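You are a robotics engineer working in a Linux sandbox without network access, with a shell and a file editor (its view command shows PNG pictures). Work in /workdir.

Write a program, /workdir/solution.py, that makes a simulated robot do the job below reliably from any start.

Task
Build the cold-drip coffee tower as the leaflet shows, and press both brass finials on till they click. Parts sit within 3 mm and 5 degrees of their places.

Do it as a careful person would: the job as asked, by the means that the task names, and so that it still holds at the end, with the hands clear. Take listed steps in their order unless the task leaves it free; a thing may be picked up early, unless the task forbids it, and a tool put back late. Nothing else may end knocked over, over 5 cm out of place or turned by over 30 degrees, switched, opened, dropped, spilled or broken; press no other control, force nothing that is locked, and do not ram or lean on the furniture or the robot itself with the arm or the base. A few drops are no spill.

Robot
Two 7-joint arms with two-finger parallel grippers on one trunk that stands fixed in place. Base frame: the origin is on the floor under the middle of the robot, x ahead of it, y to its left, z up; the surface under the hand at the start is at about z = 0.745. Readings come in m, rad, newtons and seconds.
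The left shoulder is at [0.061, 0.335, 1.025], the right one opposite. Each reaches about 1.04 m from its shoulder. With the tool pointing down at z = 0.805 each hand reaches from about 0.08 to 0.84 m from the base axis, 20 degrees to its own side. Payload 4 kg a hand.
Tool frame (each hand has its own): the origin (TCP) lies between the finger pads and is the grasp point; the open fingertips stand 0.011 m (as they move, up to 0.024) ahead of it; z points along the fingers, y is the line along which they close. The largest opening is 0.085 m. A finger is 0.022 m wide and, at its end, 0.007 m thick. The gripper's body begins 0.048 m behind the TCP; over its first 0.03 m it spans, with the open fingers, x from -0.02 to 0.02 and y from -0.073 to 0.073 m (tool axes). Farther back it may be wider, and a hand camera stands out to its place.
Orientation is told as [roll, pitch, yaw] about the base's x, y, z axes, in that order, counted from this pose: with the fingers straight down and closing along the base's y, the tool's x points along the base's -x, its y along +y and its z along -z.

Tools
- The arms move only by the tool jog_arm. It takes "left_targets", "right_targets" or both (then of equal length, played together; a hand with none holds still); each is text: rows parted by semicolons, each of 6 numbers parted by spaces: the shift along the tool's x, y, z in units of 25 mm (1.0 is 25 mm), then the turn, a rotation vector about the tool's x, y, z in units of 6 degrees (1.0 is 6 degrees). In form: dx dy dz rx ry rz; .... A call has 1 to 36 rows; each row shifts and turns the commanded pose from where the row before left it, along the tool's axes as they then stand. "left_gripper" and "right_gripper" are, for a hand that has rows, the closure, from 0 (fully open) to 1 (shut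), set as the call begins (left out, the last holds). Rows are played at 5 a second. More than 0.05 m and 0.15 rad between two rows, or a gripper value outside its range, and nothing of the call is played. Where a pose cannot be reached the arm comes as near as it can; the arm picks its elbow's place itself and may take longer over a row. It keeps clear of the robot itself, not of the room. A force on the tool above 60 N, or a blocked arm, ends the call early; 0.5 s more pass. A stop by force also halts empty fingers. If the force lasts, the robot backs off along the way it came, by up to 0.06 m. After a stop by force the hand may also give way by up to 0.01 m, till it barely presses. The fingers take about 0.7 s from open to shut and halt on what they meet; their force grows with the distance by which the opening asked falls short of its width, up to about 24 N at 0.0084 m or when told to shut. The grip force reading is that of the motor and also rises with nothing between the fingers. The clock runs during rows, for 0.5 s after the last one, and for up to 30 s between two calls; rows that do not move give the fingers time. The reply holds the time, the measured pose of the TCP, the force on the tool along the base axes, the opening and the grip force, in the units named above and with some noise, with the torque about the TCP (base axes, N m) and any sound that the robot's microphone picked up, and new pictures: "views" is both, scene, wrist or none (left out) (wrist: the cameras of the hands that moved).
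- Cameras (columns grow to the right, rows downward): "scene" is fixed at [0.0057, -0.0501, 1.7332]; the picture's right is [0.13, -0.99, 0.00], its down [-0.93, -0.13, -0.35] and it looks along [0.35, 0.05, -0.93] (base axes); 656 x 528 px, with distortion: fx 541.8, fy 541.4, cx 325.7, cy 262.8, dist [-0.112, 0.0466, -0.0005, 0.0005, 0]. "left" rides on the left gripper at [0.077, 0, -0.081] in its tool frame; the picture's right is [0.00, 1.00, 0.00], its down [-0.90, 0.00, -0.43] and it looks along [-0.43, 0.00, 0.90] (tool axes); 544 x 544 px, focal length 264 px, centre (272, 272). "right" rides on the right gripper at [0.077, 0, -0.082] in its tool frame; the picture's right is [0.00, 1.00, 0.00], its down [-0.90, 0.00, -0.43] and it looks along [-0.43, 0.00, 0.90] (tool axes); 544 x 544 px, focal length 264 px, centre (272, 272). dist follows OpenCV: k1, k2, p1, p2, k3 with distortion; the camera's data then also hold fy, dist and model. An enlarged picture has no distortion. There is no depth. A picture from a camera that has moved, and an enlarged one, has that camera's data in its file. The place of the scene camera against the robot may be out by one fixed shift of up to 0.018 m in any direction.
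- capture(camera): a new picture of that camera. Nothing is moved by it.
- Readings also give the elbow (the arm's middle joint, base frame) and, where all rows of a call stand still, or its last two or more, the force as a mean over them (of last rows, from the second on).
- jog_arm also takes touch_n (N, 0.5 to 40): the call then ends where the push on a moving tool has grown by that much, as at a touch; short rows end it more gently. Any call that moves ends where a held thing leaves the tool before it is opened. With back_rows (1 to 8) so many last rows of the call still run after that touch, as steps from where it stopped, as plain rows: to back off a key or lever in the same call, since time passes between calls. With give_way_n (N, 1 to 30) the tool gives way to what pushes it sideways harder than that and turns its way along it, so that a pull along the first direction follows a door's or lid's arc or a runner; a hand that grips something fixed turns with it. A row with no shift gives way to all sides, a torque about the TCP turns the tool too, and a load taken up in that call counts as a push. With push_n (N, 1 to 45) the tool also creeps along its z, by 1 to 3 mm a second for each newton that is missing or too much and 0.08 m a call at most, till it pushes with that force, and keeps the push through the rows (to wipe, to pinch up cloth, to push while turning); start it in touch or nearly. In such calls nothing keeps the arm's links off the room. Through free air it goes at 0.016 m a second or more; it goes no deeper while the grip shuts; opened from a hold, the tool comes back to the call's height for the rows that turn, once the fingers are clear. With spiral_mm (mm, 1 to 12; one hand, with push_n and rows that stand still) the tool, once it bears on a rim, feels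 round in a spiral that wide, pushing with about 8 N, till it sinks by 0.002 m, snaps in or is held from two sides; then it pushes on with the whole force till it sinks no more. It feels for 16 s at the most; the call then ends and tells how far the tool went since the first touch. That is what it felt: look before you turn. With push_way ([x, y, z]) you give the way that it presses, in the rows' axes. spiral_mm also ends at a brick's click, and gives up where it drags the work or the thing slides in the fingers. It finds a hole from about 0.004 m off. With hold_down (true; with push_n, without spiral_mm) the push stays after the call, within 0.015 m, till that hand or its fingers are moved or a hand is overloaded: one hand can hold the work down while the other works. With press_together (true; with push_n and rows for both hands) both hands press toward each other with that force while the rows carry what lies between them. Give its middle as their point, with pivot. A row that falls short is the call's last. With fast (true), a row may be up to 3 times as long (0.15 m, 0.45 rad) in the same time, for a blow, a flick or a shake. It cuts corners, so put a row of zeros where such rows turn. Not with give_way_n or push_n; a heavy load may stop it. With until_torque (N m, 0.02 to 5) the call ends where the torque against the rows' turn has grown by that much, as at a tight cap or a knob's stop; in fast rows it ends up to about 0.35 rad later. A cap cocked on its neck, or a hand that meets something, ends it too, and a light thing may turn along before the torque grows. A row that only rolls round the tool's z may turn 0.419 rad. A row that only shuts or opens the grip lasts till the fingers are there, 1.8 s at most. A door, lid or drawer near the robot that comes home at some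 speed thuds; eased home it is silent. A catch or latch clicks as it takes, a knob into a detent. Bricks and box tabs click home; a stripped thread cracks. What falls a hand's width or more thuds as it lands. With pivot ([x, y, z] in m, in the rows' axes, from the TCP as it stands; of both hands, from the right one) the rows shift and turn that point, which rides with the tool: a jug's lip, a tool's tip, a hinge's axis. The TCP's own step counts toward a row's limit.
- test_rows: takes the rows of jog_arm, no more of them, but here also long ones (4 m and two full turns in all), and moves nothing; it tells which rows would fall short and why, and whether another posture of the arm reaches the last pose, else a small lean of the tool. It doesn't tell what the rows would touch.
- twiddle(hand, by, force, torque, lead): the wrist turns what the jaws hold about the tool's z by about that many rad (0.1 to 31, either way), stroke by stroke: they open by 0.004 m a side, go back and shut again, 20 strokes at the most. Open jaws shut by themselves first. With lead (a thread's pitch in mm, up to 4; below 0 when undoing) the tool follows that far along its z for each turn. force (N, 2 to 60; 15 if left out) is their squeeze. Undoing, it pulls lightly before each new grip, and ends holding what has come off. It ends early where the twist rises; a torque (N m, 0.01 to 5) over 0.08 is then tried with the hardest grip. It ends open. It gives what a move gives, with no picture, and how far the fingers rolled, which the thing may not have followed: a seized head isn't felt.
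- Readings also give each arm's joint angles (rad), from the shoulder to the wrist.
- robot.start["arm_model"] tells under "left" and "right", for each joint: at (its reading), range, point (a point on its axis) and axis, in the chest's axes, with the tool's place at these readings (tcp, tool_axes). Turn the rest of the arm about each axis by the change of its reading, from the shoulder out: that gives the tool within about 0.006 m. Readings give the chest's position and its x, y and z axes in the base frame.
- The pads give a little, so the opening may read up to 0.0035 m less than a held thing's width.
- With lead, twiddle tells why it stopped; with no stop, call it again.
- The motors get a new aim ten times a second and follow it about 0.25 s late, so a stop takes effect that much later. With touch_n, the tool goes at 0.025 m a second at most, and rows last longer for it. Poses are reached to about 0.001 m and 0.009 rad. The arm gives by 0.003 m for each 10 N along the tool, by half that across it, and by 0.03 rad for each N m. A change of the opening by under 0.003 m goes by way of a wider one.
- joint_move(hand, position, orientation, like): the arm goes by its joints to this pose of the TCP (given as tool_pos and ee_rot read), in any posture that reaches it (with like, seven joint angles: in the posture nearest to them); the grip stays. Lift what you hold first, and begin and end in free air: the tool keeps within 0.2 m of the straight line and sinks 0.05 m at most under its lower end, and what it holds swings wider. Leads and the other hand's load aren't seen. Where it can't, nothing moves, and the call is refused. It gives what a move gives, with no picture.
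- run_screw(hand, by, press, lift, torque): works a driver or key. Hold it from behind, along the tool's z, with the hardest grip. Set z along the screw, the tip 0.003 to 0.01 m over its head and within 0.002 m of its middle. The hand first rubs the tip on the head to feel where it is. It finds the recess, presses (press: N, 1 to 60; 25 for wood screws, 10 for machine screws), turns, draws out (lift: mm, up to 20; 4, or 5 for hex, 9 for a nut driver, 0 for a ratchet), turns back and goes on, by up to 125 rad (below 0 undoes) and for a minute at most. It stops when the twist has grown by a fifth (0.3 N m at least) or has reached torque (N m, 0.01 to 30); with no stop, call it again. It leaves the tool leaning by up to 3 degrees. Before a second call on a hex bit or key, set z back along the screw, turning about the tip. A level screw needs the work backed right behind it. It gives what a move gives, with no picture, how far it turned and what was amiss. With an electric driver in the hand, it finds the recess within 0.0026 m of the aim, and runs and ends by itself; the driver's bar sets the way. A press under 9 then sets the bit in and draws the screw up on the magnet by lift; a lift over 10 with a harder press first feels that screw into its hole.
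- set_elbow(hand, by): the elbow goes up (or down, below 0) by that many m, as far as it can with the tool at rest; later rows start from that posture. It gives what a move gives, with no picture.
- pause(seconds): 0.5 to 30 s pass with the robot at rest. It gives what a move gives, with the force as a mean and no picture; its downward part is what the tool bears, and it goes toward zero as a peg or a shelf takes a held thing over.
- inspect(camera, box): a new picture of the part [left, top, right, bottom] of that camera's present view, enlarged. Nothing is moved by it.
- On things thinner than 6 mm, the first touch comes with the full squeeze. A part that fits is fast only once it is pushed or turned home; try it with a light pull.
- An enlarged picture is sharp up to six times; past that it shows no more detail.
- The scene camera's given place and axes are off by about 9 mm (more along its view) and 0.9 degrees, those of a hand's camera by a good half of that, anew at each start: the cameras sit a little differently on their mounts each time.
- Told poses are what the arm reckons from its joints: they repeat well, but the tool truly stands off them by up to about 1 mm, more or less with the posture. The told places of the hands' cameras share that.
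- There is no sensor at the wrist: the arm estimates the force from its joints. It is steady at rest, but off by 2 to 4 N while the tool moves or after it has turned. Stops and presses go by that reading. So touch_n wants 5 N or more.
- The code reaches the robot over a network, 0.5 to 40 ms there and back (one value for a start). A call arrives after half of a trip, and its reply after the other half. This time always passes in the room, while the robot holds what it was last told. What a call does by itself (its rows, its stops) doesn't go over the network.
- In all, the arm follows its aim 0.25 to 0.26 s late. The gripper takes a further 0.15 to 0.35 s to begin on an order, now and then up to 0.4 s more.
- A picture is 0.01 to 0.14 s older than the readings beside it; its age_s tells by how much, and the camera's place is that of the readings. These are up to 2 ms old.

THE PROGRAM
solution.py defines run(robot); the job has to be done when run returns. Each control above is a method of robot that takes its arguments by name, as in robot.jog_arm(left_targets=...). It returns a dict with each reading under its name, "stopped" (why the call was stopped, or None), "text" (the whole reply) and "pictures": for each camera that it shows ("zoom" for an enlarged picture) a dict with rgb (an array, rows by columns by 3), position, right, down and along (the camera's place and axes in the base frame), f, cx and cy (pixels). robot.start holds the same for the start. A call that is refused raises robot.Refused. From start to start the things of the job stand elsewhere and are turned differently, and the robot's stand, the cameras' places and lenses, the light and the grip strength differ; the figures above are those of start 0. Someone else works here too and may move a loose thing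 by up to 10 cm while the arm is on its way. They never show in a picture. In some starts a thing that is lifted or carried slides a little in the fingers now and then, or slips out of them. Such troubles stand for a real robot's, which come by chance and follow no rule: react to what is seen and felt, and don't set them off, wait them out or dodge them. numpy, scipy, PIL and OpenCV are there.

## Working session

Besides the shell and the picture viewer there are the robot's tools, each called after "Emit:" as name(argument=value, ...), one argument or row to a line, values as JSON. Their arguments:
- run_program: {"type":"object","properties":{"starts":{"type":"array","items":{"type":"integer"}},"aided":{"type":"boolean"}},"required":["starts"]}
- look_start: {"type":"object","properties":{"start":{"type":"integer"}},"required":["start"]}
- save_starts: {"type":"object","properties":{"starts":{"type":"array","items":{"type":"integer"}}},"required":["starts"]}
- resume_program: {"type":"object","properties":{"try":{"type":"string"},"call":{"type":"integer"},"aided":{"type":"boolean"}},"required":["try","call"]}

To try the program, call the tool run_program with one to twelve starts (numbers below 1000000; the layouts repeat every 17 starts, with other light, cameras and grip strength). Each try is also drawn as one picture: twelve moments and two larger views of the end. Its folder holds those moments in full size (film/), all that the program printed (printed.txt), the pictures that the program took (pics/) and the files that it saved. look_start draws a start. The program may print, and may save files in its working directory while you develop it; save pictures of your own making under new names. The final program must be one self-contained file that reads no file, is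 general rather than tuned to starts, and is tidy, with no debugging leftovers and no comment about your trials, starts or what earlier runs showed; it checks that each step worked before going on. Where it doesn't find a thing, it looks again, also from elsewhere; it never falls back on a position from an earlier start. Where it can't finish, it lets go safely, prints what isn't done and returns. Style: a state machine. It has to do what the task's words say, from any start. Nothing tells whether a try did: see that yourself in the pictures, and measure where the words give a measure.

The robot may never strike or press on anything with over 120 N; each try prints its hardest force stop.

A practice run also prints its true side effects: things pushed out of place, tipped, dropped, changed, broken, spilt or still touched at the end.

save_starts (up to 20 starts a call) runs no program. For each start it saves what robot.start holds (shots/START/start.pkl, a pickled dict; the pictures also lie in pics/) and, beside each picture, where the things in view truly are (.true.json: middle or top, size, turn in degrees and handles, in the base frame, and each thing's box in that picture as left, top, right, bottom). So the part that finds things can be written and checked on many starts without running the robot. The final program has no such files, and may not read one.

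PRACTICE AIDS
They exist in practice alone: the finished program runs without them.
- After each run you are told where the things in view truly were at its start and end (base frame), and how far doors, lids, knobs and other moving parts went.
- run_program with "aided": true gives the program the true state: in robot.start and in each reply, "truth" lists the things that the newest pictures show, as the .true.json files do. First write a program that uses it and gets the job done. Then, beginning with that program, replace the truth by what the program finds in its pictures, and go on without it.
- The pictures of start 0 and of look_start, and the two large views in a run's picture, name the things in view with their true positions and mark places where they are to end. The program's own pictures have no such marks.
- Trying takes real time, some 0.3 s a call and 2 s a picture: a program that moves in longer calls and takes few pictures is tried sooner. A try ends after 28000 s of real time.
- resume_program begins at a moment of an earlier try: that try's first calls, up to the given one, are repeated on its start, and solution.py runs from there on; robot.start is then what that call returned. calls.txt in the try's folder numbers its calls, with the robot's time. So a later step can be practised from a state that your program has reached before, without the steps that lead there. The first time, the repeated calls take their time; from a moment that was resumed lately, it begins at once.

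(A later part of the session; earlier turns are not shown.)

```bash
cd /workdir && cat src/c_arm.py src/d_vision.py
```

```text
# ---------------------------------------------------------------- arms

WIDEST = 0.085
HOME_JOINTS = np.array([0.0, -0.15, 0.0, 1.75, 0.0, 1.10, 0.0])
ROW_SHIFT, ROW_TURN, MOST_ROWS = 0.025, 6 * DEG, 36


def fingertip(opening):
    """How far the fingertips stand ahead of the TCP; the fingers swing on a parallelogram."""
    return np.sqrt(0.057 ** 2 - (opening / 2 - 0.005) ** 2) - 0.0325


def hand_spheres(opening, margin=0.0):
    """The hand's outline in the tool frame; all but the fingers' ends are grown by the margin."""
    half, tip = opening / 2, fingertip(opening)
    ends, body = [], []
    for side in (-1, 1):
        for x, y, back in itertools.product((-0.011, 0, 0.011), (0, 0.012), np.linspace(0, 0.036, 6)):
            ends.append((x, side * (half + y), tip - back, 0.0))
        knuckle = np.array([side * (half + 0.018), tip - 0.05])
        crank = np.array([side * (0.055 + 0.11 * opening), -0.075 - 0.24 * opening])
        for share in np.linspace(0, 1, 4):
            body.append((0, *(knuckle + share * (crank - knuckle)), 0.014))
            y, z = (1 - share) * np.array([side * (half + 0.009), tip - 0.046]) + share * np.array([side * 0.013, -0.088])
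            body += [(x, y, z, 0.008) for x in (-0.012, 0.012)]
        body += [(0, side * 0.022, z, 0.023) for z in (-0.072, -0.094)]
        body.append((0.06, side * 0.028, -0.165, 0.025))
    body += [(0, 0, -0.07, 0.022), (0.082, 0, -0.107, 0.025), (0.055, 0, -0.125, 0.013), (0.06, 0, -0.165, 0.025),
             (-0.044, 0, -0.098, 0.022), (-0.044, 0, -0.118, 0.022)]
    body += [(0.028 * np.cos(a), 0.028 * np.sin(a), -0.117, 0.013) for a in np.arange(8) * np.pi / 4]
    body += [(0, 0, z, 0.043) for z in np.linspace(-0.14, -0.27, 6)]
    return np.vstack([ends, np.array(body) + [0, 0, 0, margin]])


def hand_covers(opening, margin=0.002):
    """Convex pieces (corners in the tool frame) that cover what the hand hides from its own camera."""
    half, tip = opening / 2, fingertip(opening)
    pieces = [((-0.02, 0.02), (-0.044, 0.044), (-0.085, -0.048))]
    for side in (-1, 1):
        pieces += [((-0.011, 0.011), sorted((side * half, side * (half + 0.014))), (tip - 0.04, tip)),
                   ((-0.02, 0.02), sorted((side * min(half, 0.013), side * (half + 0.035))), (-0.085, tip - 0.05)),
                   ((-0.02, 0.02), sorted((side * half, side * (half + 0.028))), (tip - 0.06, tip - 0.037))]
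    return [np.array(list(itertools.product(*[(a - margin, b + margin) for a, b in spans]))) for spans in pieces]


class Chain:
    """The kinematics of one arm, for many postures at once."""
    LINK_RADII = np.array([0.06, 0.06, 0.06, 0.078, 0.055, 0.052, 0.052, 0.068])
    END_MARGINS = np.array([0.3, 0.15, 0.3, 0.05, 0.3, 0.05, 0.15])

    def __init__(self, model, chest):
        self.rest = np.array(model['at'])
        self.low, self.high = np.array(model['range']).T
        self.points = place(chest, model['point'])
        self.axes = unit(model['axis']) @ chest[:3, :3].T
        self.tool = chest @ frame(model['tcp'], turn(turn_of(np.array(model['tool_axes']).T)))
        self.cross = np.array([np.cross(np.eye(3), axis) for axis in self.axes])

    def forward(self, joints):
        """Tool poses, and a point on and the direction of each joint's axis."""
        count = len(joints)
        moved = np.tile(np.eye(4), (count, 1, 1))
        points, axes = np.empty((count, 7, 3)), np.empty((count, 7, 3))
        for i, angle in enumerate((joints - self.rest).T[:, :, None, None]):
            points[:, i] = moved[:, :3, :3] @ self.points[i] + moved[:, :3, 3]
            axes[:, i] = moved[:, :3, :3] @ self.axes[i]
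            spin = np.eye(3) + np.sin(angle) * self.cross[i] + (1 - np.cos(angle)) * (self.cross[i] @ self.cross[i])
            moved[:, :3, :3] = moved[:, :3, :3] @ spin
            moved[:, :3, 3] = points[:, i] - moved[:, :3, :3] @ self.points[i]
        return moved @ self.tool, points, axes

    def follow(self, joints, ways):
        """Postures along the ways (steps, rows, 4, 4) with the least joint motion, as the arm picks them.

        Also gives each posture's reserve: how far it stays from the joints' ends and from full stretch.
        """
        postures, reserves = [], []
        for goal in ways:
            for _ in range(3):
                tool, points, axes = self.forward(joints)
                error = np.hstack([goal[:, :3, 3] - tool[:, :3, 3],
                                   np.cross(tool[:, :3, :3], goal[:, :3, :3], axis=1).sum(2) / 2])
                rates = np.concatenate([np.cross(axes, tool[:, None, :3, 3] - points), axes], 2)
                step = rates @ np.linalg.solve(rates.transpose(0, 2, 1) @ rates + 1e-5 * np.eye(6), error[..., None])
                joints = joints + np.clip(step[..., 0], -0.3, 0.3)
            to_ends = np.minimum(joints - self.low, self.high - joints) - self.END_MARGINS
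            reserve = np.minimum(to_ends.min(1), joints[:, 3] - 0.3)
            postures.append(joints)
            reserves.append(np.where(np.linalg.norm(error, axis=1) < 0.004, reserve, -1.0))
        return np.array(postures), np.array(reserves)

    def links(self, joints):
        """Centres of the spheres that cover upper arm, elbow, forearm and wrist."""
        points = self.forward(joints)[1]
        shoulder, elbow, wrist = points[:, 1], points[:, 3], points[:, 5]
        return np.stack([shoulder + s * (elbow - shoulder) for s in (0.4, 0.6, 0.8, 1)] +
                        [elbow + s * (wrist - elbow) for s in (0.25, 0.5, 0.75, 1)], 1)


class Arm:
    """One arm with its gripper: keeps the commanded pose and turns ways into rows."""

    def __init__(self, robot, name):
        self.robot, self.name = robot, name
        start = robot.start
        self.chain = Chain(start['arm_model'][name], frame(start['chest position'], np.array(start['chest axes']).T))
        self.home = self.chain.forward(HOME_JOINTS[None])[0][0]
        self.shoulder = self.chain.points[1]
        self.read(start)
        self.aim = self.pose

    def read(self, reply):
        def reading(key):
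            return np.array(reply[f'{self.name}_{key}'], float)
        self.pose = frame(reading('tool_pos'), Rotation.from_euler('xyz', reading('ee_rot')).as_matrix() @ TOOL_DOWN)
        self.joints, self.force, self.opening = reading('joint angles'), reading('ft_force'), float(reading('opening'))
        self.stopped, self.text = reply['stopped'], reply['text']

    def rows(self, poses):
        rows, last = [], self.aim
        for pose in poses:
            step = inverse(last) @ pose
            rows.append(' '.join(f'{v:.5f}' for v in (*step[:3, 3] / ROW_SHIFT, *turn_of(step[:3, :3]) / ROW_TURN)))
            last = pose
        return {f'{self.name}_targets': '; '.join(rows)}

    def play(self, poses, **options):
        """Plays the poses as rows; False if the robot ended a call early."""
        for first in range(0, len(poses), MOST_ROWS):
            part = poses[first:first + MOST_ROWS]
            self.read(self.robot.jog_arm(**self.rows(part), **options))
            distance, angle = gap(part[-1], self.pose)
            self.aim = self.pose if self.stopped or distance > 0.0015 or angle > 0.012 else part[-1]
            if self.stopped:
                return False
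        return True

    def move(self, waypoints, step=0.035, swing=0.12, rest=2, **options):
        poses = list(subdivide(self.aim, waypoints, step, swing))
        return self.play(poses + poses[-1:] * rest, **options)

    def grip(self, opening, rest=4):
        closure = float(np.clip(1 - opening / WIDEST, 0, 1))
        return self.play([self.aim] * rest, **{f'{self.name}_gripper': closure})

    def reaches(self, waypoints):
        """Whether the robot itself finds the way playable."""
        try:
            reply = self.robot.test_rows(**self.rows(subdivide(self.aim, waypoints, 1.0, 1.0)))
        except self.robot.Refused:
            return False
        return 'fall short' not in reply['text']

    def unwind(self):
        """Goes by the joints to the home pose in the home posture."""
        orientation = Rotation.from_matrix(self.home[:3, :3] @ TOOL_DOWN).as_euler('xyz')
        self.read(self.robot.joint_move(hand=self.name, position=self.home[:3, 3].tolist(),
                                        orientation=orientation.tolist(), like=HOME_JOINTS.tolist()))
        self.aim = self.home if gap(self.home, self.pose)[0] < 0.0015 else self.pose

    def solids(self, joints=None):
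        """This arm as an obstacle for the other one, as it stands or in the given posture."""
        (tool,), (points,), _ = self.chain.forward((self.joints if joints is None else joints)[None])
        camera, tip = place(tool, [(0.05, 0, -0.13), (0, 0, -0.05)])
        return [rod_between(points[1], points[3], 0.075), rod_between(points[3], points[5], 0.07),
                rod_between(points[5], tip, 0.075), rod_between(camera, tip, 0.06)]


# ---------------------------------------------------------------- pictures and model fitting

def nudge(values):
    """A pose from three shifts and a rotation vector."""
    return frame(values[:3], turn(values[3:6]))


def blocked(solids, points, eye):
    """Which of the points a solid hides from the eye."""
    hidden = np.zeros(len(points), bool)
    if not len(points):
        return hidden
    middle = points.mean(0)
    extent = np.linalg.norm(points - middle, axis=1).max()
    sight = middle + np.linspace(0, 1, 12)[:, None] * (eye - middle)
    for solid in solids:
        if solid.distance(sight).min() > extent + np.linalg.norm(eye - middle) / 20:
            continue
        start = (points - solid.pose[:3, 3]) @ solid.pose[:3, :3]
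        ray = (eye - points) @ solid.pose[:3, :3] + 1e-9
        half = np.array(solid.half) - 0.0004
        flats = half if len(half) == 3 else half[[0, 0, 1]]
        ends = (np.array([-flats, flats])[:, None] - start) / ray
        enter, leave = ends.min(0).max(1), ends.max(0).min(1)
        if len(half) == 2:
            a, b = (ray[:, :2] ** 2).sum(1), (ray[:, :2] * start[:, :2]).sum(1)
            root = np.sqrt(np.maximum(b * b - a * ((start[:, :2] ** 2).sum(1) - half[0] ** 2), 0))
            enter, leave = np.maximum(enter, (-b - root) / a), np.minimum(leave, (-b + root) / a)
        hidden |= (leave > np.maximum(enter, 0) + 1e-6) & (enter < 1)
    return hidden


def ring(at, radius, height, spacing):
    """Points round a level circle, and their outward directions."""
    angles = np.linspace(0, 2 * np.pi, max(8, int(2 * np.pi * radius / spacing)), endpoint=False)
    outward = np.column_stack([np.cos(angles), np.sin(angles), 0 * angles])
    return np.array([*at, height]) + radius * outward, outward


def stations(a, b, spacing):
    count = max(1, round(np.linalg.norm(b - a) / spacing))
    return a + (np.arange(count)[:, None] + 0.5) / count * (b - a)


def lathe_edges(lathe, eye, spacing):
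    """The rims that face the eye, and the two contour lines of each wall."""
    corners, glass = lathe.profile, lathe.colour == 'glass'
    runs = unit(np.diff(corners, axis=0))
    closed = np.allclose(corners[0], corners[-1])
    for i, (radius, height) in enumerate(corners[:len(corners) - closed]):
        faces = [runs[j] for j in (i - 1, i) if (0 <= j or closed) and j < len(runs)]
        if radius == 0 or (len(faces) == 2 and faces[0] @ faces[1] > 0.9):
            continue
        points, outward = ring(lathe.at, radius, height, spacing)
        facing = [((dz * outward - dr * UP) * (eye - points)).sum(1) > 0 for dr, dz in faces]
        convex = faces[0][0] * faces[-1][1] - faces[0][1] * faces[-1][0] >= 0
        seen = (np.any if convex else np.all)(facing, 0) | glass
        yield points[seen], np.cross(UP, outward[seen])
    offset = eye[:2] - lathe.at
    for a, b, (dr, dz) in zip(corners, corners[1:], runs):
        cosine = (a[0] + dr / dz * (eye[2] - a[1])) / (np.hypot(*offset) + 1e-9) if dz > 0 else 2
        for side in (-1, 1) if abs(cosine) < 1 else ():
            angle = np.arctan2(offset[1], offset[0]) + side * np.arccos(cosine)
            ends = [np.array([lathe.at[0] + r * np.cos(angle), lathe.at[1] + r * np.sin(angle), z]) for r, z in (a, b)]
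            points = stations(*ends, spacing)
            yield points, np.tile(unit(ends[1] - ends[0]), (len(points), 1))


def slab_edges(slab, eye, spacing):
    facing = np.column_stack([eye < slab.spans[:, 0], eye > slab.spans[:, 1]])
    for along, first, second in itertools.product(range(3), range(2), range(2)):
        i, j = (along + 1) % 3, (along + 2) % 3
        if facing[i, first] or facing[j, second]:
            ends = np.zeros((2, 3))
            ends[:, along], ends[:, i], ends[:, j] = slab.spans[along], slab.spans[i, first], slab.spans[j, second]
            points = stations(*ends, spacing)
            yield points, np.tile(np.eye(3)[along], (len(points), 1))


def outline(kind, eye, spacing):
    """Points on the edges of a kind that show from the eye, with their directions; all in the part's frame."""
    edges = [edge for lathe in kind.lathes for edge in lathe_edges(lathe, eye, spacing)]
    edges += [edge for slab in kind.slabs for edge in slab_edges(slab, eye, spacing)]
    for x, y, height, radius in kind.holes:
        if (eye[2] - height) * (height - kind.height / 2) > 0:
            points, outward = ring((x, y), radius, height, spacing / 2)
            edges.append((points, np.cross(UP, outward)))
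    points, directions = (np.concatenate(column) for column in zip(*edges))
    seen = ~blocked(kind.opaque, points, eye)
    return points[seen], directions[seen]


def group_outline(members, eye, spacing):
    """The same for several things, whose poses and the eye are given in one frame; they may hide each other."""
    edges = []
    for thing in members:
        points, directions = outline(thing.kind, place(inverse(thing.pose), eye), spacing)
        points = place(thing.pose, points)
        seen = ~blocked([solid for other in members if other is not thing for solid in other.opaque()], points, eye)
        edges.append((points[seen], directions[seen] @ thing.pose[:3, :3].T))
    return tuple(np.concatenate(column) for column in zip(*edges))


class Lens:
    """What is learnt about a hand camera: how it really sits on its mount, and how it renders the board's colour."""

    def __init__(self):
        self.seat = np.eye(4)
        self.tint = np.array([4.8, 0.145, 0.225])


class View:
    """A picture of a hand camera, as lightness and two colour channels (red - green, green - blue, all in logs)."""

    def __init__(self, picture, lens, tool, covers):
        axes = np.column_stack([picture['right'], picture['down'], picture['along']])
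        self.told, self.lens, self.tool = frame(picture['position'], turn(turn_of(axes))), lens, tool
        self.f, self.centre = picture['f'], np.array([picture['cx'], picture['cy']]) - 0.5
        logs = np.log(cv2.GaussianBlur(np.asarray(picture['rgb'], np.float32), (0, 0), 0.9) + 12)
        self.image = cv2.transform(logs, np.array([[0.3, 0.5, 0.2], [1, -1, 0], [0, 1, -1]], np.float32))
        self.noise = float(np.median(np.linalg.norm(self.image[:, 2:] - self.image[:, :-2], axis=2))) / 2
        self.free = np.ones(self.image.shape[:2], np.uint8)
        for corners in covers:
            seen = place(inverse(self.pose) @ tool, corners)
            seen[:, 2] = np.maximum(seen[:, 2], 0.01)
            cv2.fillConvexPoly(self.free, cv2.convexHull(self.pixels(seen).astype(np.int32)), 0)

    @property
    def pose(self):
        return self.told @ self.lens.seat

    def pixels(self, seen):
        """Pixels of points that are given in the camera's frame."""
        return self.f * seen[..., :2] / np.maximum(seen[..., 2:], 1e-3) + self.centre

    def project(self, points):
        return self.pixels(place(inverse(self.pose), points))

    def shows(self, pixels):
        column, row = np.rint(np.moveaxis(pixels, -1, 0)).astype(int)
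        height, width = self.free.shape
        inside = (column > 2) & (column < width - 3) & (row > 2) & (row < height - 3)
        return inside & (self.free[row.clip(0, height - 1), column.clip(0, width - 1)] > 0)

    def edges(self, model, relative, spacing, blockers):
        """The visible edge points of a kind, or of a list of things, at this pose in the camera's frame.

        Also gives their pixels and their normals in the picture.
        """
        trace = outline if isinstance(model, Kind) else group_outline
        points, directions = trace(model, inverse(relative)[:3, 3], spacing)
        seen = place(relative, points)
        pixels = self.pixels(seen)
        run = (self.pixels(seen + 1e-4 * directions @ relative[:3, :3].T) - pixels) * seen[:, 2:] / self.f / 1e-4
        keep = self.shows(pixels) & (np.linalg.norm(run, axis=1) > 0.25)
        keep[keep] = ~blocked(blockers, place(self.pose, seen[keep]), self.pose[:3, 3])
        return points[keep], pixels[keep], unit(run[keep]) @ [[0, 1], [-1, 0]]

    def crossings(self, pixels, normals, span):
        """Offsets (pixels) and strengths (0 to 1) of the clearest edges along each normal."""
        steps = np.arange(-span - 2, span + 3.0)
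        grid = (pixels[:, None, None] + steps[:, None, None] * normals[:, None, None] +
                np.arange(-4, 5, 2.0)[:, None] * (normals @ [[0, 1], [-1, 0]])[:, None, None]).astype(np.float32)
        profile = cv2.remap(self.image, grid.reshape(len(pixels), -1, 2), None, cv2.INTER_LINEAR,
                            borderMode=cv2.BORDER_REPLICATE).reshape(*grid.shape[:3], 3).mean(2)
        slope = np.linalg.norm(profile[:, 2:] - profile[:, :-2], axis=2) / 2
        before, peak, after = slope[:, :-2], slope[:, 1:-1], slope[:, 2:]
        offsets = steps[2:-2] + (before - after) / np.minimum(2 * (before + after - 2 * peak), -1e-9)
        excess = np.maximum(peak - 0.8 * self.noise, 0)
        strengths = np.where((peak >= before) & (peak > after), excess / (excess + 1.5 * self.noise + 0.002), 0)
        best = np.argsort(-strengths, axis=1)[:, :5]
        return np.take_along_axis(offsets, best, 1), np.take_along_axis(strengths, best, 1)


def fit(model, views, relative, spread, reaches, blockers=(), start=None):
    """Fits parameters so that the model's edges fall on edges in the views.

    relative(parameters, view) is the part's pose in that camera's frame; spread says how far each parameter
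    may lie from zero. Gives the parameters and the support: the share of the edges that were found in place.
    """
    spread = np.asarray(spread, float)
    values = np.zeros(len(spread)) if start is None else np.array(start, float)
    spacing, support = np.clip(model.radius / 12, 0.001, 0.004) if isinstance(model, Kind) else 0.003, 0.0
    for reach in reaches:
        rows = []
        for view in views:
            points, pixels, normals = view.edges(model, relative(values, view), spacing, blockers)
            if len(points) < 5:
                continue
            scale = place(relative(values, view), points)[:, 2:] / view.f
            rates = [((view.pixels(place(relative(values + step, view), points)) - pixels) * normals).sum(1) / 1e-5
                     for step in 1e-5 * np.eye(len(values))]
            offsets, strengths = view.crossings(pixels, normals, int(2.5 * reach / scale.mean()) + 3)
            rows.append((np.column_stack(rates) * scale, offsets * scale, strengths, np.maximum(reach, 0.8 * scale)))
        if not rows:
            return values, 0.0
        rates, offsets, strengths, width = (np.concatenate(column) for column in zip(*rows))
        change = np.zeros(len(values))
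        for _ in range(6):
            pull = strengths ** 2 * np.exp(-0.5 * ((offsets - (rates @ change)[:, None]) / width) ** 2)
            total = pull.sum(1)
            weighted = rates.T * (total / (total + 0.15) / width[:, 0] ** 2 / 8)
            change = np.linalg.solve(weighted @ rates + np.diag(spread ** -2.0),
                                     weighted @ ((pull * offsets).sum(1) / (total + 1e-9)) - values / spread ** 2)
        values = values + change
        miss = (offsets - (rates @ change)[:, None]) / np.maximum(width, 0.0005)
        support = float((strengths * np.exp(-0.5 * miss ** 2)).max(1).mean())
    return values, support
```

```bash
cd /workdir && cat src/d_vision2.py src/e_world.py
```

```text
# ---------------------------------------------------------------- finding things

@functools.cache
def facets(kind):
    """Points spread over a kind's opaque faces, clear of their rims: places, normals times areas, colours."""
    spacing, faces = np.clip(kind.extent / 14, 0.002, 0.03), []
    for slab in kind.slabs:
        grid = [stations(low, high, spacing)[:, 0] for low, high in slab.spans[:2, :, None]]
        points = np.array([(x, y, slab.spans[2, 1]) for x, y in itertools.product(*grid)])
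        faces.append((points, np.tile(UP * spacing ** 2, (len(points), 1)), [slab.colour] * len(points)))
    for lathe in kind.lathes:
        for a, b in zip(lathe.profile, lathe.profile[1:]) if lathe.colour != 'glass' else ():
            bands = stations(a, b, spacing)
            for radius, height in bands:
                points, outward = ring(lathe.at, radius, height, spacing)
                normals = ((b - a)[1] * outward - (b - a)[0] * UP) / len(bands) * 2 * np.pi * radius / len(points)
                faces.append((points, normals, [lathe.colour] * len(points)))
    points, normals, colours = (np.concatenate(column) for column in zip(*faces))
    keep = np.ones(len(points), bool)
    for x, y, height, radius in kind.holes:
        keep &= np.linalg.norm(points - (x, y, height), axis=1) > radius + 0.001
    return points[keep], normals[keep], colours[keep]


def patches(kind, eye):
    """The facets that show from the eye (in the part's frame): places, apparent areas, colours."""
    points, normals, colours = facets(kind)
    rays = unit(eye - points)
    areas = (normals * rays).sum(1)
    seen = areas > 0.3 * np.linalg.norm(normals, axis=1)
    seen[seen] = ~blocked(kind.opaque, points[seen], eye)
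    return points[seen], areas[seen], colours[seen]


# Ranges of lightness, red - green and green - blue against the board's colour, and how softly they end.
COLOURS = {'teal': ((-9, 9), (-9, -0.32), (-0.35, 0)), 'brass': ((-9, 9), (0.05, 9), (0.28, 9)),
           'walnut': ((-9, -0.15), (0.055, 0.3), (-0.17, 0.07)), 'maple': ((-9, 0), (0.05, 0.13), (0.08, 0.2)),
           'beige': ((-9, 9), (-0.02, 0.02), (-0.04, 0.04)), 'black': ((-9, -0.45), (-0.18, -0.04), (-0.28, -0.1)),
           'grey': ((-9, 9), (-0.14, -0.05), (-0.26, -0.11))}
SOFTNESS = np.array([0.25, 0.045, 0.08])
DIRECTIONS, EDGE_MARKS, COLOUR_MARKS = 6, 40, 12


def likeness(values, colour):
    low, high = np.array(COLOURS[colour]).T
    return np.clip(1 - (np.maximum(low - values, values - high) / SOFTNESS).max(-1), 0, 1)


def spread_out(layer, width):
    """Lets each value reach about this many pixels to all sides, fading."""
    widened = layer
    for reach, share in ((0.5, 1.0), (1.0, 0.75), (1.6, 0.35)):
        size = 2 * round(reach * width) + 1
        widened = np.maximum(widened, share * cv2.dilate(layer, cv2.getStructuringElement(cv2.MORPH_ELLIPSE, (size, size))))
    return widened


def sharp_edges(view):
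    """For each direction of the normal, the strength (0 to 1) of the sharp edges in the view."""
    right, down = (cv2.Sobel(view.image, cv2.CV_32F, *order, scale=1 / 8) for order in ((1, 0), (0, 1)))
    normals = [(np.cos(angle), np.sin(angle)) for angle in np.arange(DIRECTIONS) * np.pi / DIRECTIONS]

    def moved(layer, x, y):
        return cv2.warpAffine(layer, np.array([[1, 0, x], [0, 1, y]]), layer.shape[1::-1], borderMode=cv2.BORDER_REPLICATE)
    slopes = []
    for x, y in normals:
        slope = float(x) * right + float(y) * down
        slopes.append(np.linalg.norm(slope + moved(slope, -2 * y, 2 * x) + moved(slope, 2 * y, -2 * x), axis=2) / 3)
    steepest, layers = np.max(slopes, 0), []
    for slope, (x, y) in zip(slopes, normals):
        crest = (slope >= moved(slope, x, y)) & (slope >= moved(slope, -x, -y)) & (slope > 0.85 * steepest)
        excess = np.maximum(slope - np.minimum(moved(slope, 3 * x, 3 * y), moved(slope, -3 * x, -3 * y)) - view.noise, 0)
        layers.append((crest * excess / (excess + 1.5 * view.noise + 0.003)).astype(np.float32))
    return layers


class Clues:
    """A view laid out for quick look-up: what speaks for an edge of each direction and for each colour.

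    What the known things account for speaks neither for nor against anything.
    """

    def __init__(self, view, blur, known=()):
        self.view = view
        shown, unexplained = view.free.copy(), np.ones_like(view.free)
        for thing in known:
            if thing.kind.round or thing.kind is LEAFLET:
                cv2.fillConvexPoly(shown, cv2.convexHull(view.project(place(thing.pose, thing.kind.skin)).clip(-3e3, 3e3).astype(np.int32)), 0)
        if known:
            column, row = np.rint(view.edges(known, inverse(view.pose), 0.0015, ())[1]).astype(int).T
            unexplained[row, column] = 0
        unexplained = cv2.erode(shown & unexplained, np.ones((7, 7), np.uint8))
        edges = [layer * unexplained for layer in sharp_edges(view)]
        self.unrest = cv2.integral((np.max(edges, 0) > 0.4).astype(np.uint8))
        width = blur * view.f / max(view.pose[2, 3] - 0.76, 0.1)
        layers = [np.dstack([spread_out(layer, width) - 0.3 * unexplained, unexplained]) for layer in edges]
        layers += [np.dstack([spread_out(shown * likeness(view.image - view.lens.tint, colour).astype(np.float32), width / 2) - 0.7 * shown, shown])
                   for colour in COLOURS]
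        self.stack = np.vstack(layers).astype(np.float32)

    def restless(self, point, radius):
        """The length of the unexplained edges within a radius of the point."""
        seen = place(inverse(self.view.pose), point)
        scale = self.view.f / seen[2]
        (left, top), (right, bottom) = np.clip(self.view.pixels(seen) + np.array([[-1], [1]]) * radius * scale,
                                               0, self.view.free.shape[::-1]).astype(int)
        table = self.unrest
        return (table[bottom, right] - table[top, right] - table[bottom, left] + table[top, left]) / scale


def evenly(weights, count):
    return np.searchsorted(np.cumsum(weights), (np.arange(count) + 0.5) / count * np.sum(weights))


@functools.cache
def sketches(kind):
    """Edge marks, their directions, colour marks and their layers, about the middle, for views every 10 degrees off the axis."""
    rows, count = [], EDGE_MARKS * (1 if kind.round else 3)
    for angle in np.radians(np.arange(0, 181, 10)).clip(0.03, np.pi - 0.03) if kind.round else [0.0]:
        ray = np.array([np.sin(angle), 0, np.cos(angle)])
        eye = kind.middle + ray * (0.38 if kind.round else 5.0)
        points, directions = outline(kind, eye, kind.extent / 40)
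        marks = evenly(np.linalg.norm(np.cross(directions, ray), axis=1) ** 2 + 1e-6, count)
        spots, areas, colours = patches(kind, eye)
        if not len(spots):
            spots, areas, colours = facets(kind)[0], np.ones(len(facets(kind)[0])), facets(kind)[2]
        shares = {colour: areas[colours == colour].sum() for colour in set(colours)}
        picks = evenly(areas / np.array([shares[colour] for colour in colours]) ** 0.6, COLOUR_MARKS)
        rows.append((np.vstack([points[marks], spots[picks]]) - kind.middle, directions[marks],
                     [DIRECTIONS + list(COLOURS).index(colour) for colour in colours[picks]]))
    return [np.array(column) for column in zip(*rows)]


def scan(kind, turns, middles, clues):
    """Scores for the kind with each of the turns (axes) and its middle at each of the points."""
    totals = np.zeros((2, len(middles), len(turns)))
    for clue in clues:
        view, (height, _) = clue.view, clue.view.free.shape
        camera, frames, which = inverse(view.pose), turns, np.zeros(len(turns), int)
        ray = unit(view.pose[:3, 3] - middles.mean(0))
        if kind.round:
            axis = turns[:, :, 2]
            side = unit(np.cross(axis, ray + 1e-6))
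            frames = np.stack([np.cross(side, axis), side, axis], 2)
            which = np.rint(np.arccos(np.clip(axis @ ray, -1, 1)) / (10 * DEG)).astype(int)
        marks, directions, colours = (column[which] for column in sketches(kind))
        frames = (camera[:3, :3] @ frames).transpose(0, 2, 1)
        marks, directions, centres = marks @ frames, directions @ frames, place(camera, middles)
        sight = marks[:, :directions.shape[1]] + centres.mean(0)
        run = directions[..., :2] - sight[..., :2] * directions[..., 2:] / sight[..., 2:]
        layers = np.hstack([np.rint(np.arctan2(run[..., 0], -run[..., 1]) * DIRECTIONS / np.pi) % DIRECTIONS, colours])
        x, y, z = centres.T.astype(np.float32)[:, :, None] + marks.reshape(-1, 3).T.astype(np.float32)[:, None]
        z = np.float32(view.f) / np.maximum(z, 0.02)
        x, y = x * z + np.float32(view.centre[0]), y * z + np.float32(view.centre[1])
        x[(y < 0) | (y > height - 1)] = -9
        values = cv2.remap(clue.stack, x, y + (height * layers.ravel()).astype(np.float32), None, cv2.INTER_NEAREST)
        weights = np.r_[np.full(directions.shape[1], 0.65 / directions.shape[1]), np.full(COLOUR_MARKS, 0.35 / COLOUR_MARKS)]
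        totals += np.einsum('mknc,n->cmk', values.reshape(len(middles), len(turns), -1, 2), weights.astype(np.float32), optimize=True)
    return totals[0] / (totals[1] + 0.5)


def posed(kind, middle, axes):
    return frame(middle - axes @ kind.middle, axes)


def rest_turns(kind, tilt):
    """The turns at which a kind can rest with this tilt, close enough for a scan, and the height of its middle."""
    tipped = turn((0, tilt * DEG, 0))
    count = 1 if kind.round and tilt in (0, 180) else int(np.clip(kind.extent / 0.0015, 12, 60))
    turns = [turn(UP * angle) @ tipped for angle in np.arange(count) / count * np.pi * (2 if kind.round else 1)]
    return np.array(turns), -((kind.skin - kind.middle) @ tipped[2]).min()


def best_views(point, views, count):
    """Of the views that show the point: the nearest, and those that differ most from the ones chosen."""
    rest = [view for view in views if place(inverse(view.pose), point)[2] > 0 and view.shows(view.project(point))]
    chosen = []

    def worth(view):
        ray = view.pose[:3, 3] - point
        novelty = min([angle_between(ray, other.pose[:3, 3] - point) for other in chosen] + [0.5])
        return (novelty + 0.15) * np.sqrt(view.f) / np.linalg.norm(ray)
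    while rest and len(chosen) < count:
        chosen.append(max(rest, key=worth))
        rest.remove(chosen[-1])
    return chosen


def refit(thing, views, blockers, shift, swing, reaches):
    """Moves the thing onto its edges in the views; shift and swing say how freely, along and about x, y and z."""
    middle, axes = thing.middle(), thing.pose[:3, :3]

    def pose(values):
        return posed(thing.kind, middle + values[:3], turn(values[3:]) @ axes)
    values, _ = fit(thing.kind, views, lambda values, view: inverse(view.pose) @ pose(values),
                    np.r_[np.broadcast_to(shift, 3), np.broadcast_to(swing, 3)], reaches, blockers)
    thing.pose = pose(values)


@dataclass
class Verdict:
    """How well the views bear out a thing: the shares of its edges and colours that show, and the edge length in view."""
    edges: float
    colours: float
    length: float
    exposure: float


def judge(thing, views, blockers):
    kind, spacing = thing.kind, np.clip(thing.kind.radius / 12, 0.001, 0.004)
    found, whole, tally = [np.zeros(0)], 1e-9, {}
    for view in views:
        relative = inverse(view.pose) @ thing.pose
        eye = inverse(relative)[:3, 3]
        _, pixels, normals = view.edges(kind, relative, spacing, blockers)
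        whole += len(outline(kind, eye, spacing)[0])
        if len(pixels):
            offsets, strengths = view.crossings(pixels, normals, 5)
            width = max(1.0, 0.0006 * view.f / np.linalg.norm(eye - kind.middle))
            found.append((strengths * np.exp(-0.5 * (offsets / width) ** 2)).max(1))
        points, areas, colours = patches(kind, eye)
        points = place(thing.pose, points)
        pixels = view.project(points)
        seen = view.shows(pixels)
        seen[seen] = ~blocked(blockers, points[seen], view.pose[:3, 3])
        for colour in set(colours[seen]):
            these = seen & (colours == colour)
            column, row = np.rint(pixels[these]).astype(int).T
            alike = likeness(view.image[row, column] - view.lens.tint, colour)
            tally[colour] = tally.get(colour, 0) + np.array([alike @ areas[these], areas[these].sum()])
    found = np.concatenate(found)
    hits, areas = np.array([*tally.values(), (0.5e-6, 1e-6)]).T
    return Verdict(found.sum() / max(len(found), 1), hits / areas @ areas ** 0.4 / (areas ** 0.4).sum(),
                   len(found) * spacing / max(len(views), 1), len(found) / whole)


# ---------------------------------------------------------------- the work place and ways through it

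TRUNK = [box((-0.25, 0.19), (-0.47, 0.47), (0.5, 0.77)), drum(0.11, 0.7, 1.75, -0.09, 0.0),
         box((-0.25, 0.06), (-0.2, 0.2), (1.55, 1.9))]
ROOM = [box((-0.21, 0.62), (-0.67, 0.67), (-0.1, 0.0)), box((-1, 1), (-1.0, -0.64), (-1, 2)),
        box((0.58, 1.0), (-1, 1), (-1, 2))]
LINK_MARGIN, BODY_MARGIN, WAY_MARGIN = 0.025, 0.005, 0.012


class World:
    """What is known of the table: the board, the foot, and all things (these two and the leaflet among them)."""

    def __init__(self):
        self.board = self.foot = None
        self.things = []

    def solids(self, without=()):
        room = [solid.moved(self.board.pose) for solid in ROOM]
        return room + [solid for thing in self.things if thing not in without for solid in thing.solids()]

    def opaque(self, without=()):
        return [solid for thing in self.things if thing not in without for solid in thing.opaque()]


class Pilot:
    """Finds and drives clear ways for one arm, with or without a part in its hand."""

    def __init__(self, arm, other, world):
        self.arm, self.other, self.world = arm, other, world
        self.load, self.hold = None, None
        self.trail = []

    def obstacles(self, without=()):
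        return self.world.solids((self.load, *without)) + self.other.solids() + TRUNK

    def spheres(self):
        spheres = hand_spheres(self.arm.opening, BODY_MARGIN)
        if self.load is None:
            return spheres
        skin = place(self.hold, self.load.kind.skin)
        return np.vstack([spheres, np.column_stack([skin, np.zeros(len(skin))])])

    def slack(self, joints, ways, solids):
        """How freely the arm passes each pose of the ways (steps, rows): 1 is ample, under 0 is too tight."""
        chain = self.arm.chain
        postures, reserves = chain.follow(joints, ways)
        room = clearance(solids, chain.links(postures.reshape(-1, 7)), chain.LINK_RADII, 0.15).reshape(reserves.shape)
        column = drum(0.06, 0.7, self.arm.shoulder[2] + 0.05, *self.arm.shoulder[:2])
        own = np.min([column.distance(ways[..., :3, 3] - back * ways[..., :3, 2]) for back in (0, 0.1, 0.2, 0.31)], 0)
        return np.min([reserves / 0.45, (room - LINK_MARGIN) / 0.1, (own - 0.1) / 0.1, np.ones_like(own)], 0)

    def slack_from_home(self, stations, solids):
        """For rows of poses that are passed in turn: the least slack when the arm comes from home."""
        stations = np.asarray(stations)
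        if not len(stations):
            return np.zeros(0)
        lead = np.stack([between(self.arm.home, pose, np.arange(1, 11) / 10) for pose in stations[:, 0]], 1)
        joints = self.arm.chain.follow(np.tile(HOME_JOINTS, (len(stations), 1)), lead)[0][-1]
        return self.slack(joints, stations.transpose(1, 0, 2, 3), solids).min(0)

    def route_slack(self, routes, solids):
        """The least slack on each route from here on; a tight spot at the very start does not count."""
        ways = [subdivide(self.arm.aim, [self.arm.aim, *route], 0.035, 0.14) for route in routes]
        steps = np.arange(max(map(len, ways)))
        ways = np.stack([way[np.minimum(steps, len(way) - 1)] for way in ways], 1)
        slack = self.slack(np.tile(self.arm.joints, (len(routes), 1)), ways, solids)
        allowance = np.maximum(0, 0.1 - slack[0]) * (steps < 8)[:, None]
        return (slack + allowance).min(0)

    def routes(self, goal):
        start, home = self.arm.aim, self.arm.home
        top = max(start[2, 3], goal[2, 3])

        def raised(pose, height):
            return shifted(pose, UP * max(0.0, height - pose[2, 3]))

        def backed(pose, height):
            return raised(shifted(pose, -0.07 * pose[:3, 2]), height)
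        routes = [[goal]]
        for height, (leave, enter) in itertools.product(top + np.array([0, 0.06, 0.14, 0.25]),
                                                        itertools.product((raised, backed), repeat=2)):
            first, last = leave(start, height), enter(goal, height)
            routes += [[first, last, goal], [first, raised(home, height), last, goal]]
            if leave is enter:
                routes.append([first, frame((first[:3, 3] + last[:3, 3]) / 2, home[:3, :3]), last, goal])
        if goal is home and len(self.trail) < 20:
            routes.append(self.trail[::-1] + [home])
        return routes

    def find_route(self, goal, then=()):
        """The best clear route to the goal after which the poses in then are still in reach, or None."""
        solids, spheres, start = self.obstacles(), self.spheres(), self.arm.aim

        def room(poses):
            return clearance(solids, carried(poses, spheres), spheres[:, 3], 0.04)
        least = min(WAY_MARGIN, room(np.array([start, goal])).min() - 0.002)
        ways = sorted(((subdivide(start, route, 0.02, 0.1), route) for route in self.routes(goal)),
                      key=lambda pair: len(pair[0]))
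        options = []
        for first in range(0, len(ways), 6):
            gaps = [(room(way), route) for way, route in ways[first:first + 6]]
            clear = [(len(g) + 150 * (0.04 - g).sum(), route) for g, route in gaps if g.min() >= least]
            slacks = self.route_slack([[*route, *then] for _, route in clear], solids) if clear else []
            options += [(cost + 60 * (1 - slack), route) for (cost, route), slack in zip(clear, slacks) if slack > 0]
            if options and min(cost for cost, _ in options) < len(ways[min(first + 6, len(ways) - 1)][0]) + 30:
                break
        options.sort(key=lambda option: option[0])
        return next((route for _, route in options[:5] if self.arm.reaches([*route, *then])), None)

    def drive(self, route, then=()):
        """Follows the route in short stretches; False as soon as the real posture makes the rest too tight."""
        way, solids = list(subdivide(self.arm.aim, route, 0.035, 0.12)), self.obstacles()
        self.trail += [self.arm.aim, *route[:-1]]
        while way:
            slack = self.route_slack([[*way, *then]], solids)[0]
            if slack < -0.1:
                return False
            count = 30 if slack > 0.8 else 6
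            stretch, way = way[:count], way[count:]
            if not self.arm.play(stretch + ([] if way else stretch[-1:] * 2)):
                raise Setback(f'the {self.arm.name} arm was stopped on its way: {self.arm.stopped}')
        return True

    def travel(self, goal, then=(), by_home=True):
        """Goes to the goal, if need be by way of the home posture; False if there is no way."""
        for _ in range(3):
            route = self.find_route(goal, then)
            if route is not None and self.drive(route, then):
                return True
            if route is None:
                if not by_home or self.at_home():
                    break
                self.go_home()
        return False

    def at_home(self):
        return np.abs(self.arm.joints - HOME_JOINTS).max() < 0.15

    def go_home(self):
        if not self.at_home() and not self.travel(self.arm.home, by_home=False):
            self.arm.move([shifted(self.arm.aim, UP * np.clip(1.2 - self.arm.aim[2, 3], 0.05, 0.3))], touch_n=15)
        if not self.at_home():
            self.arm.unwind()
        self.trail = []
```

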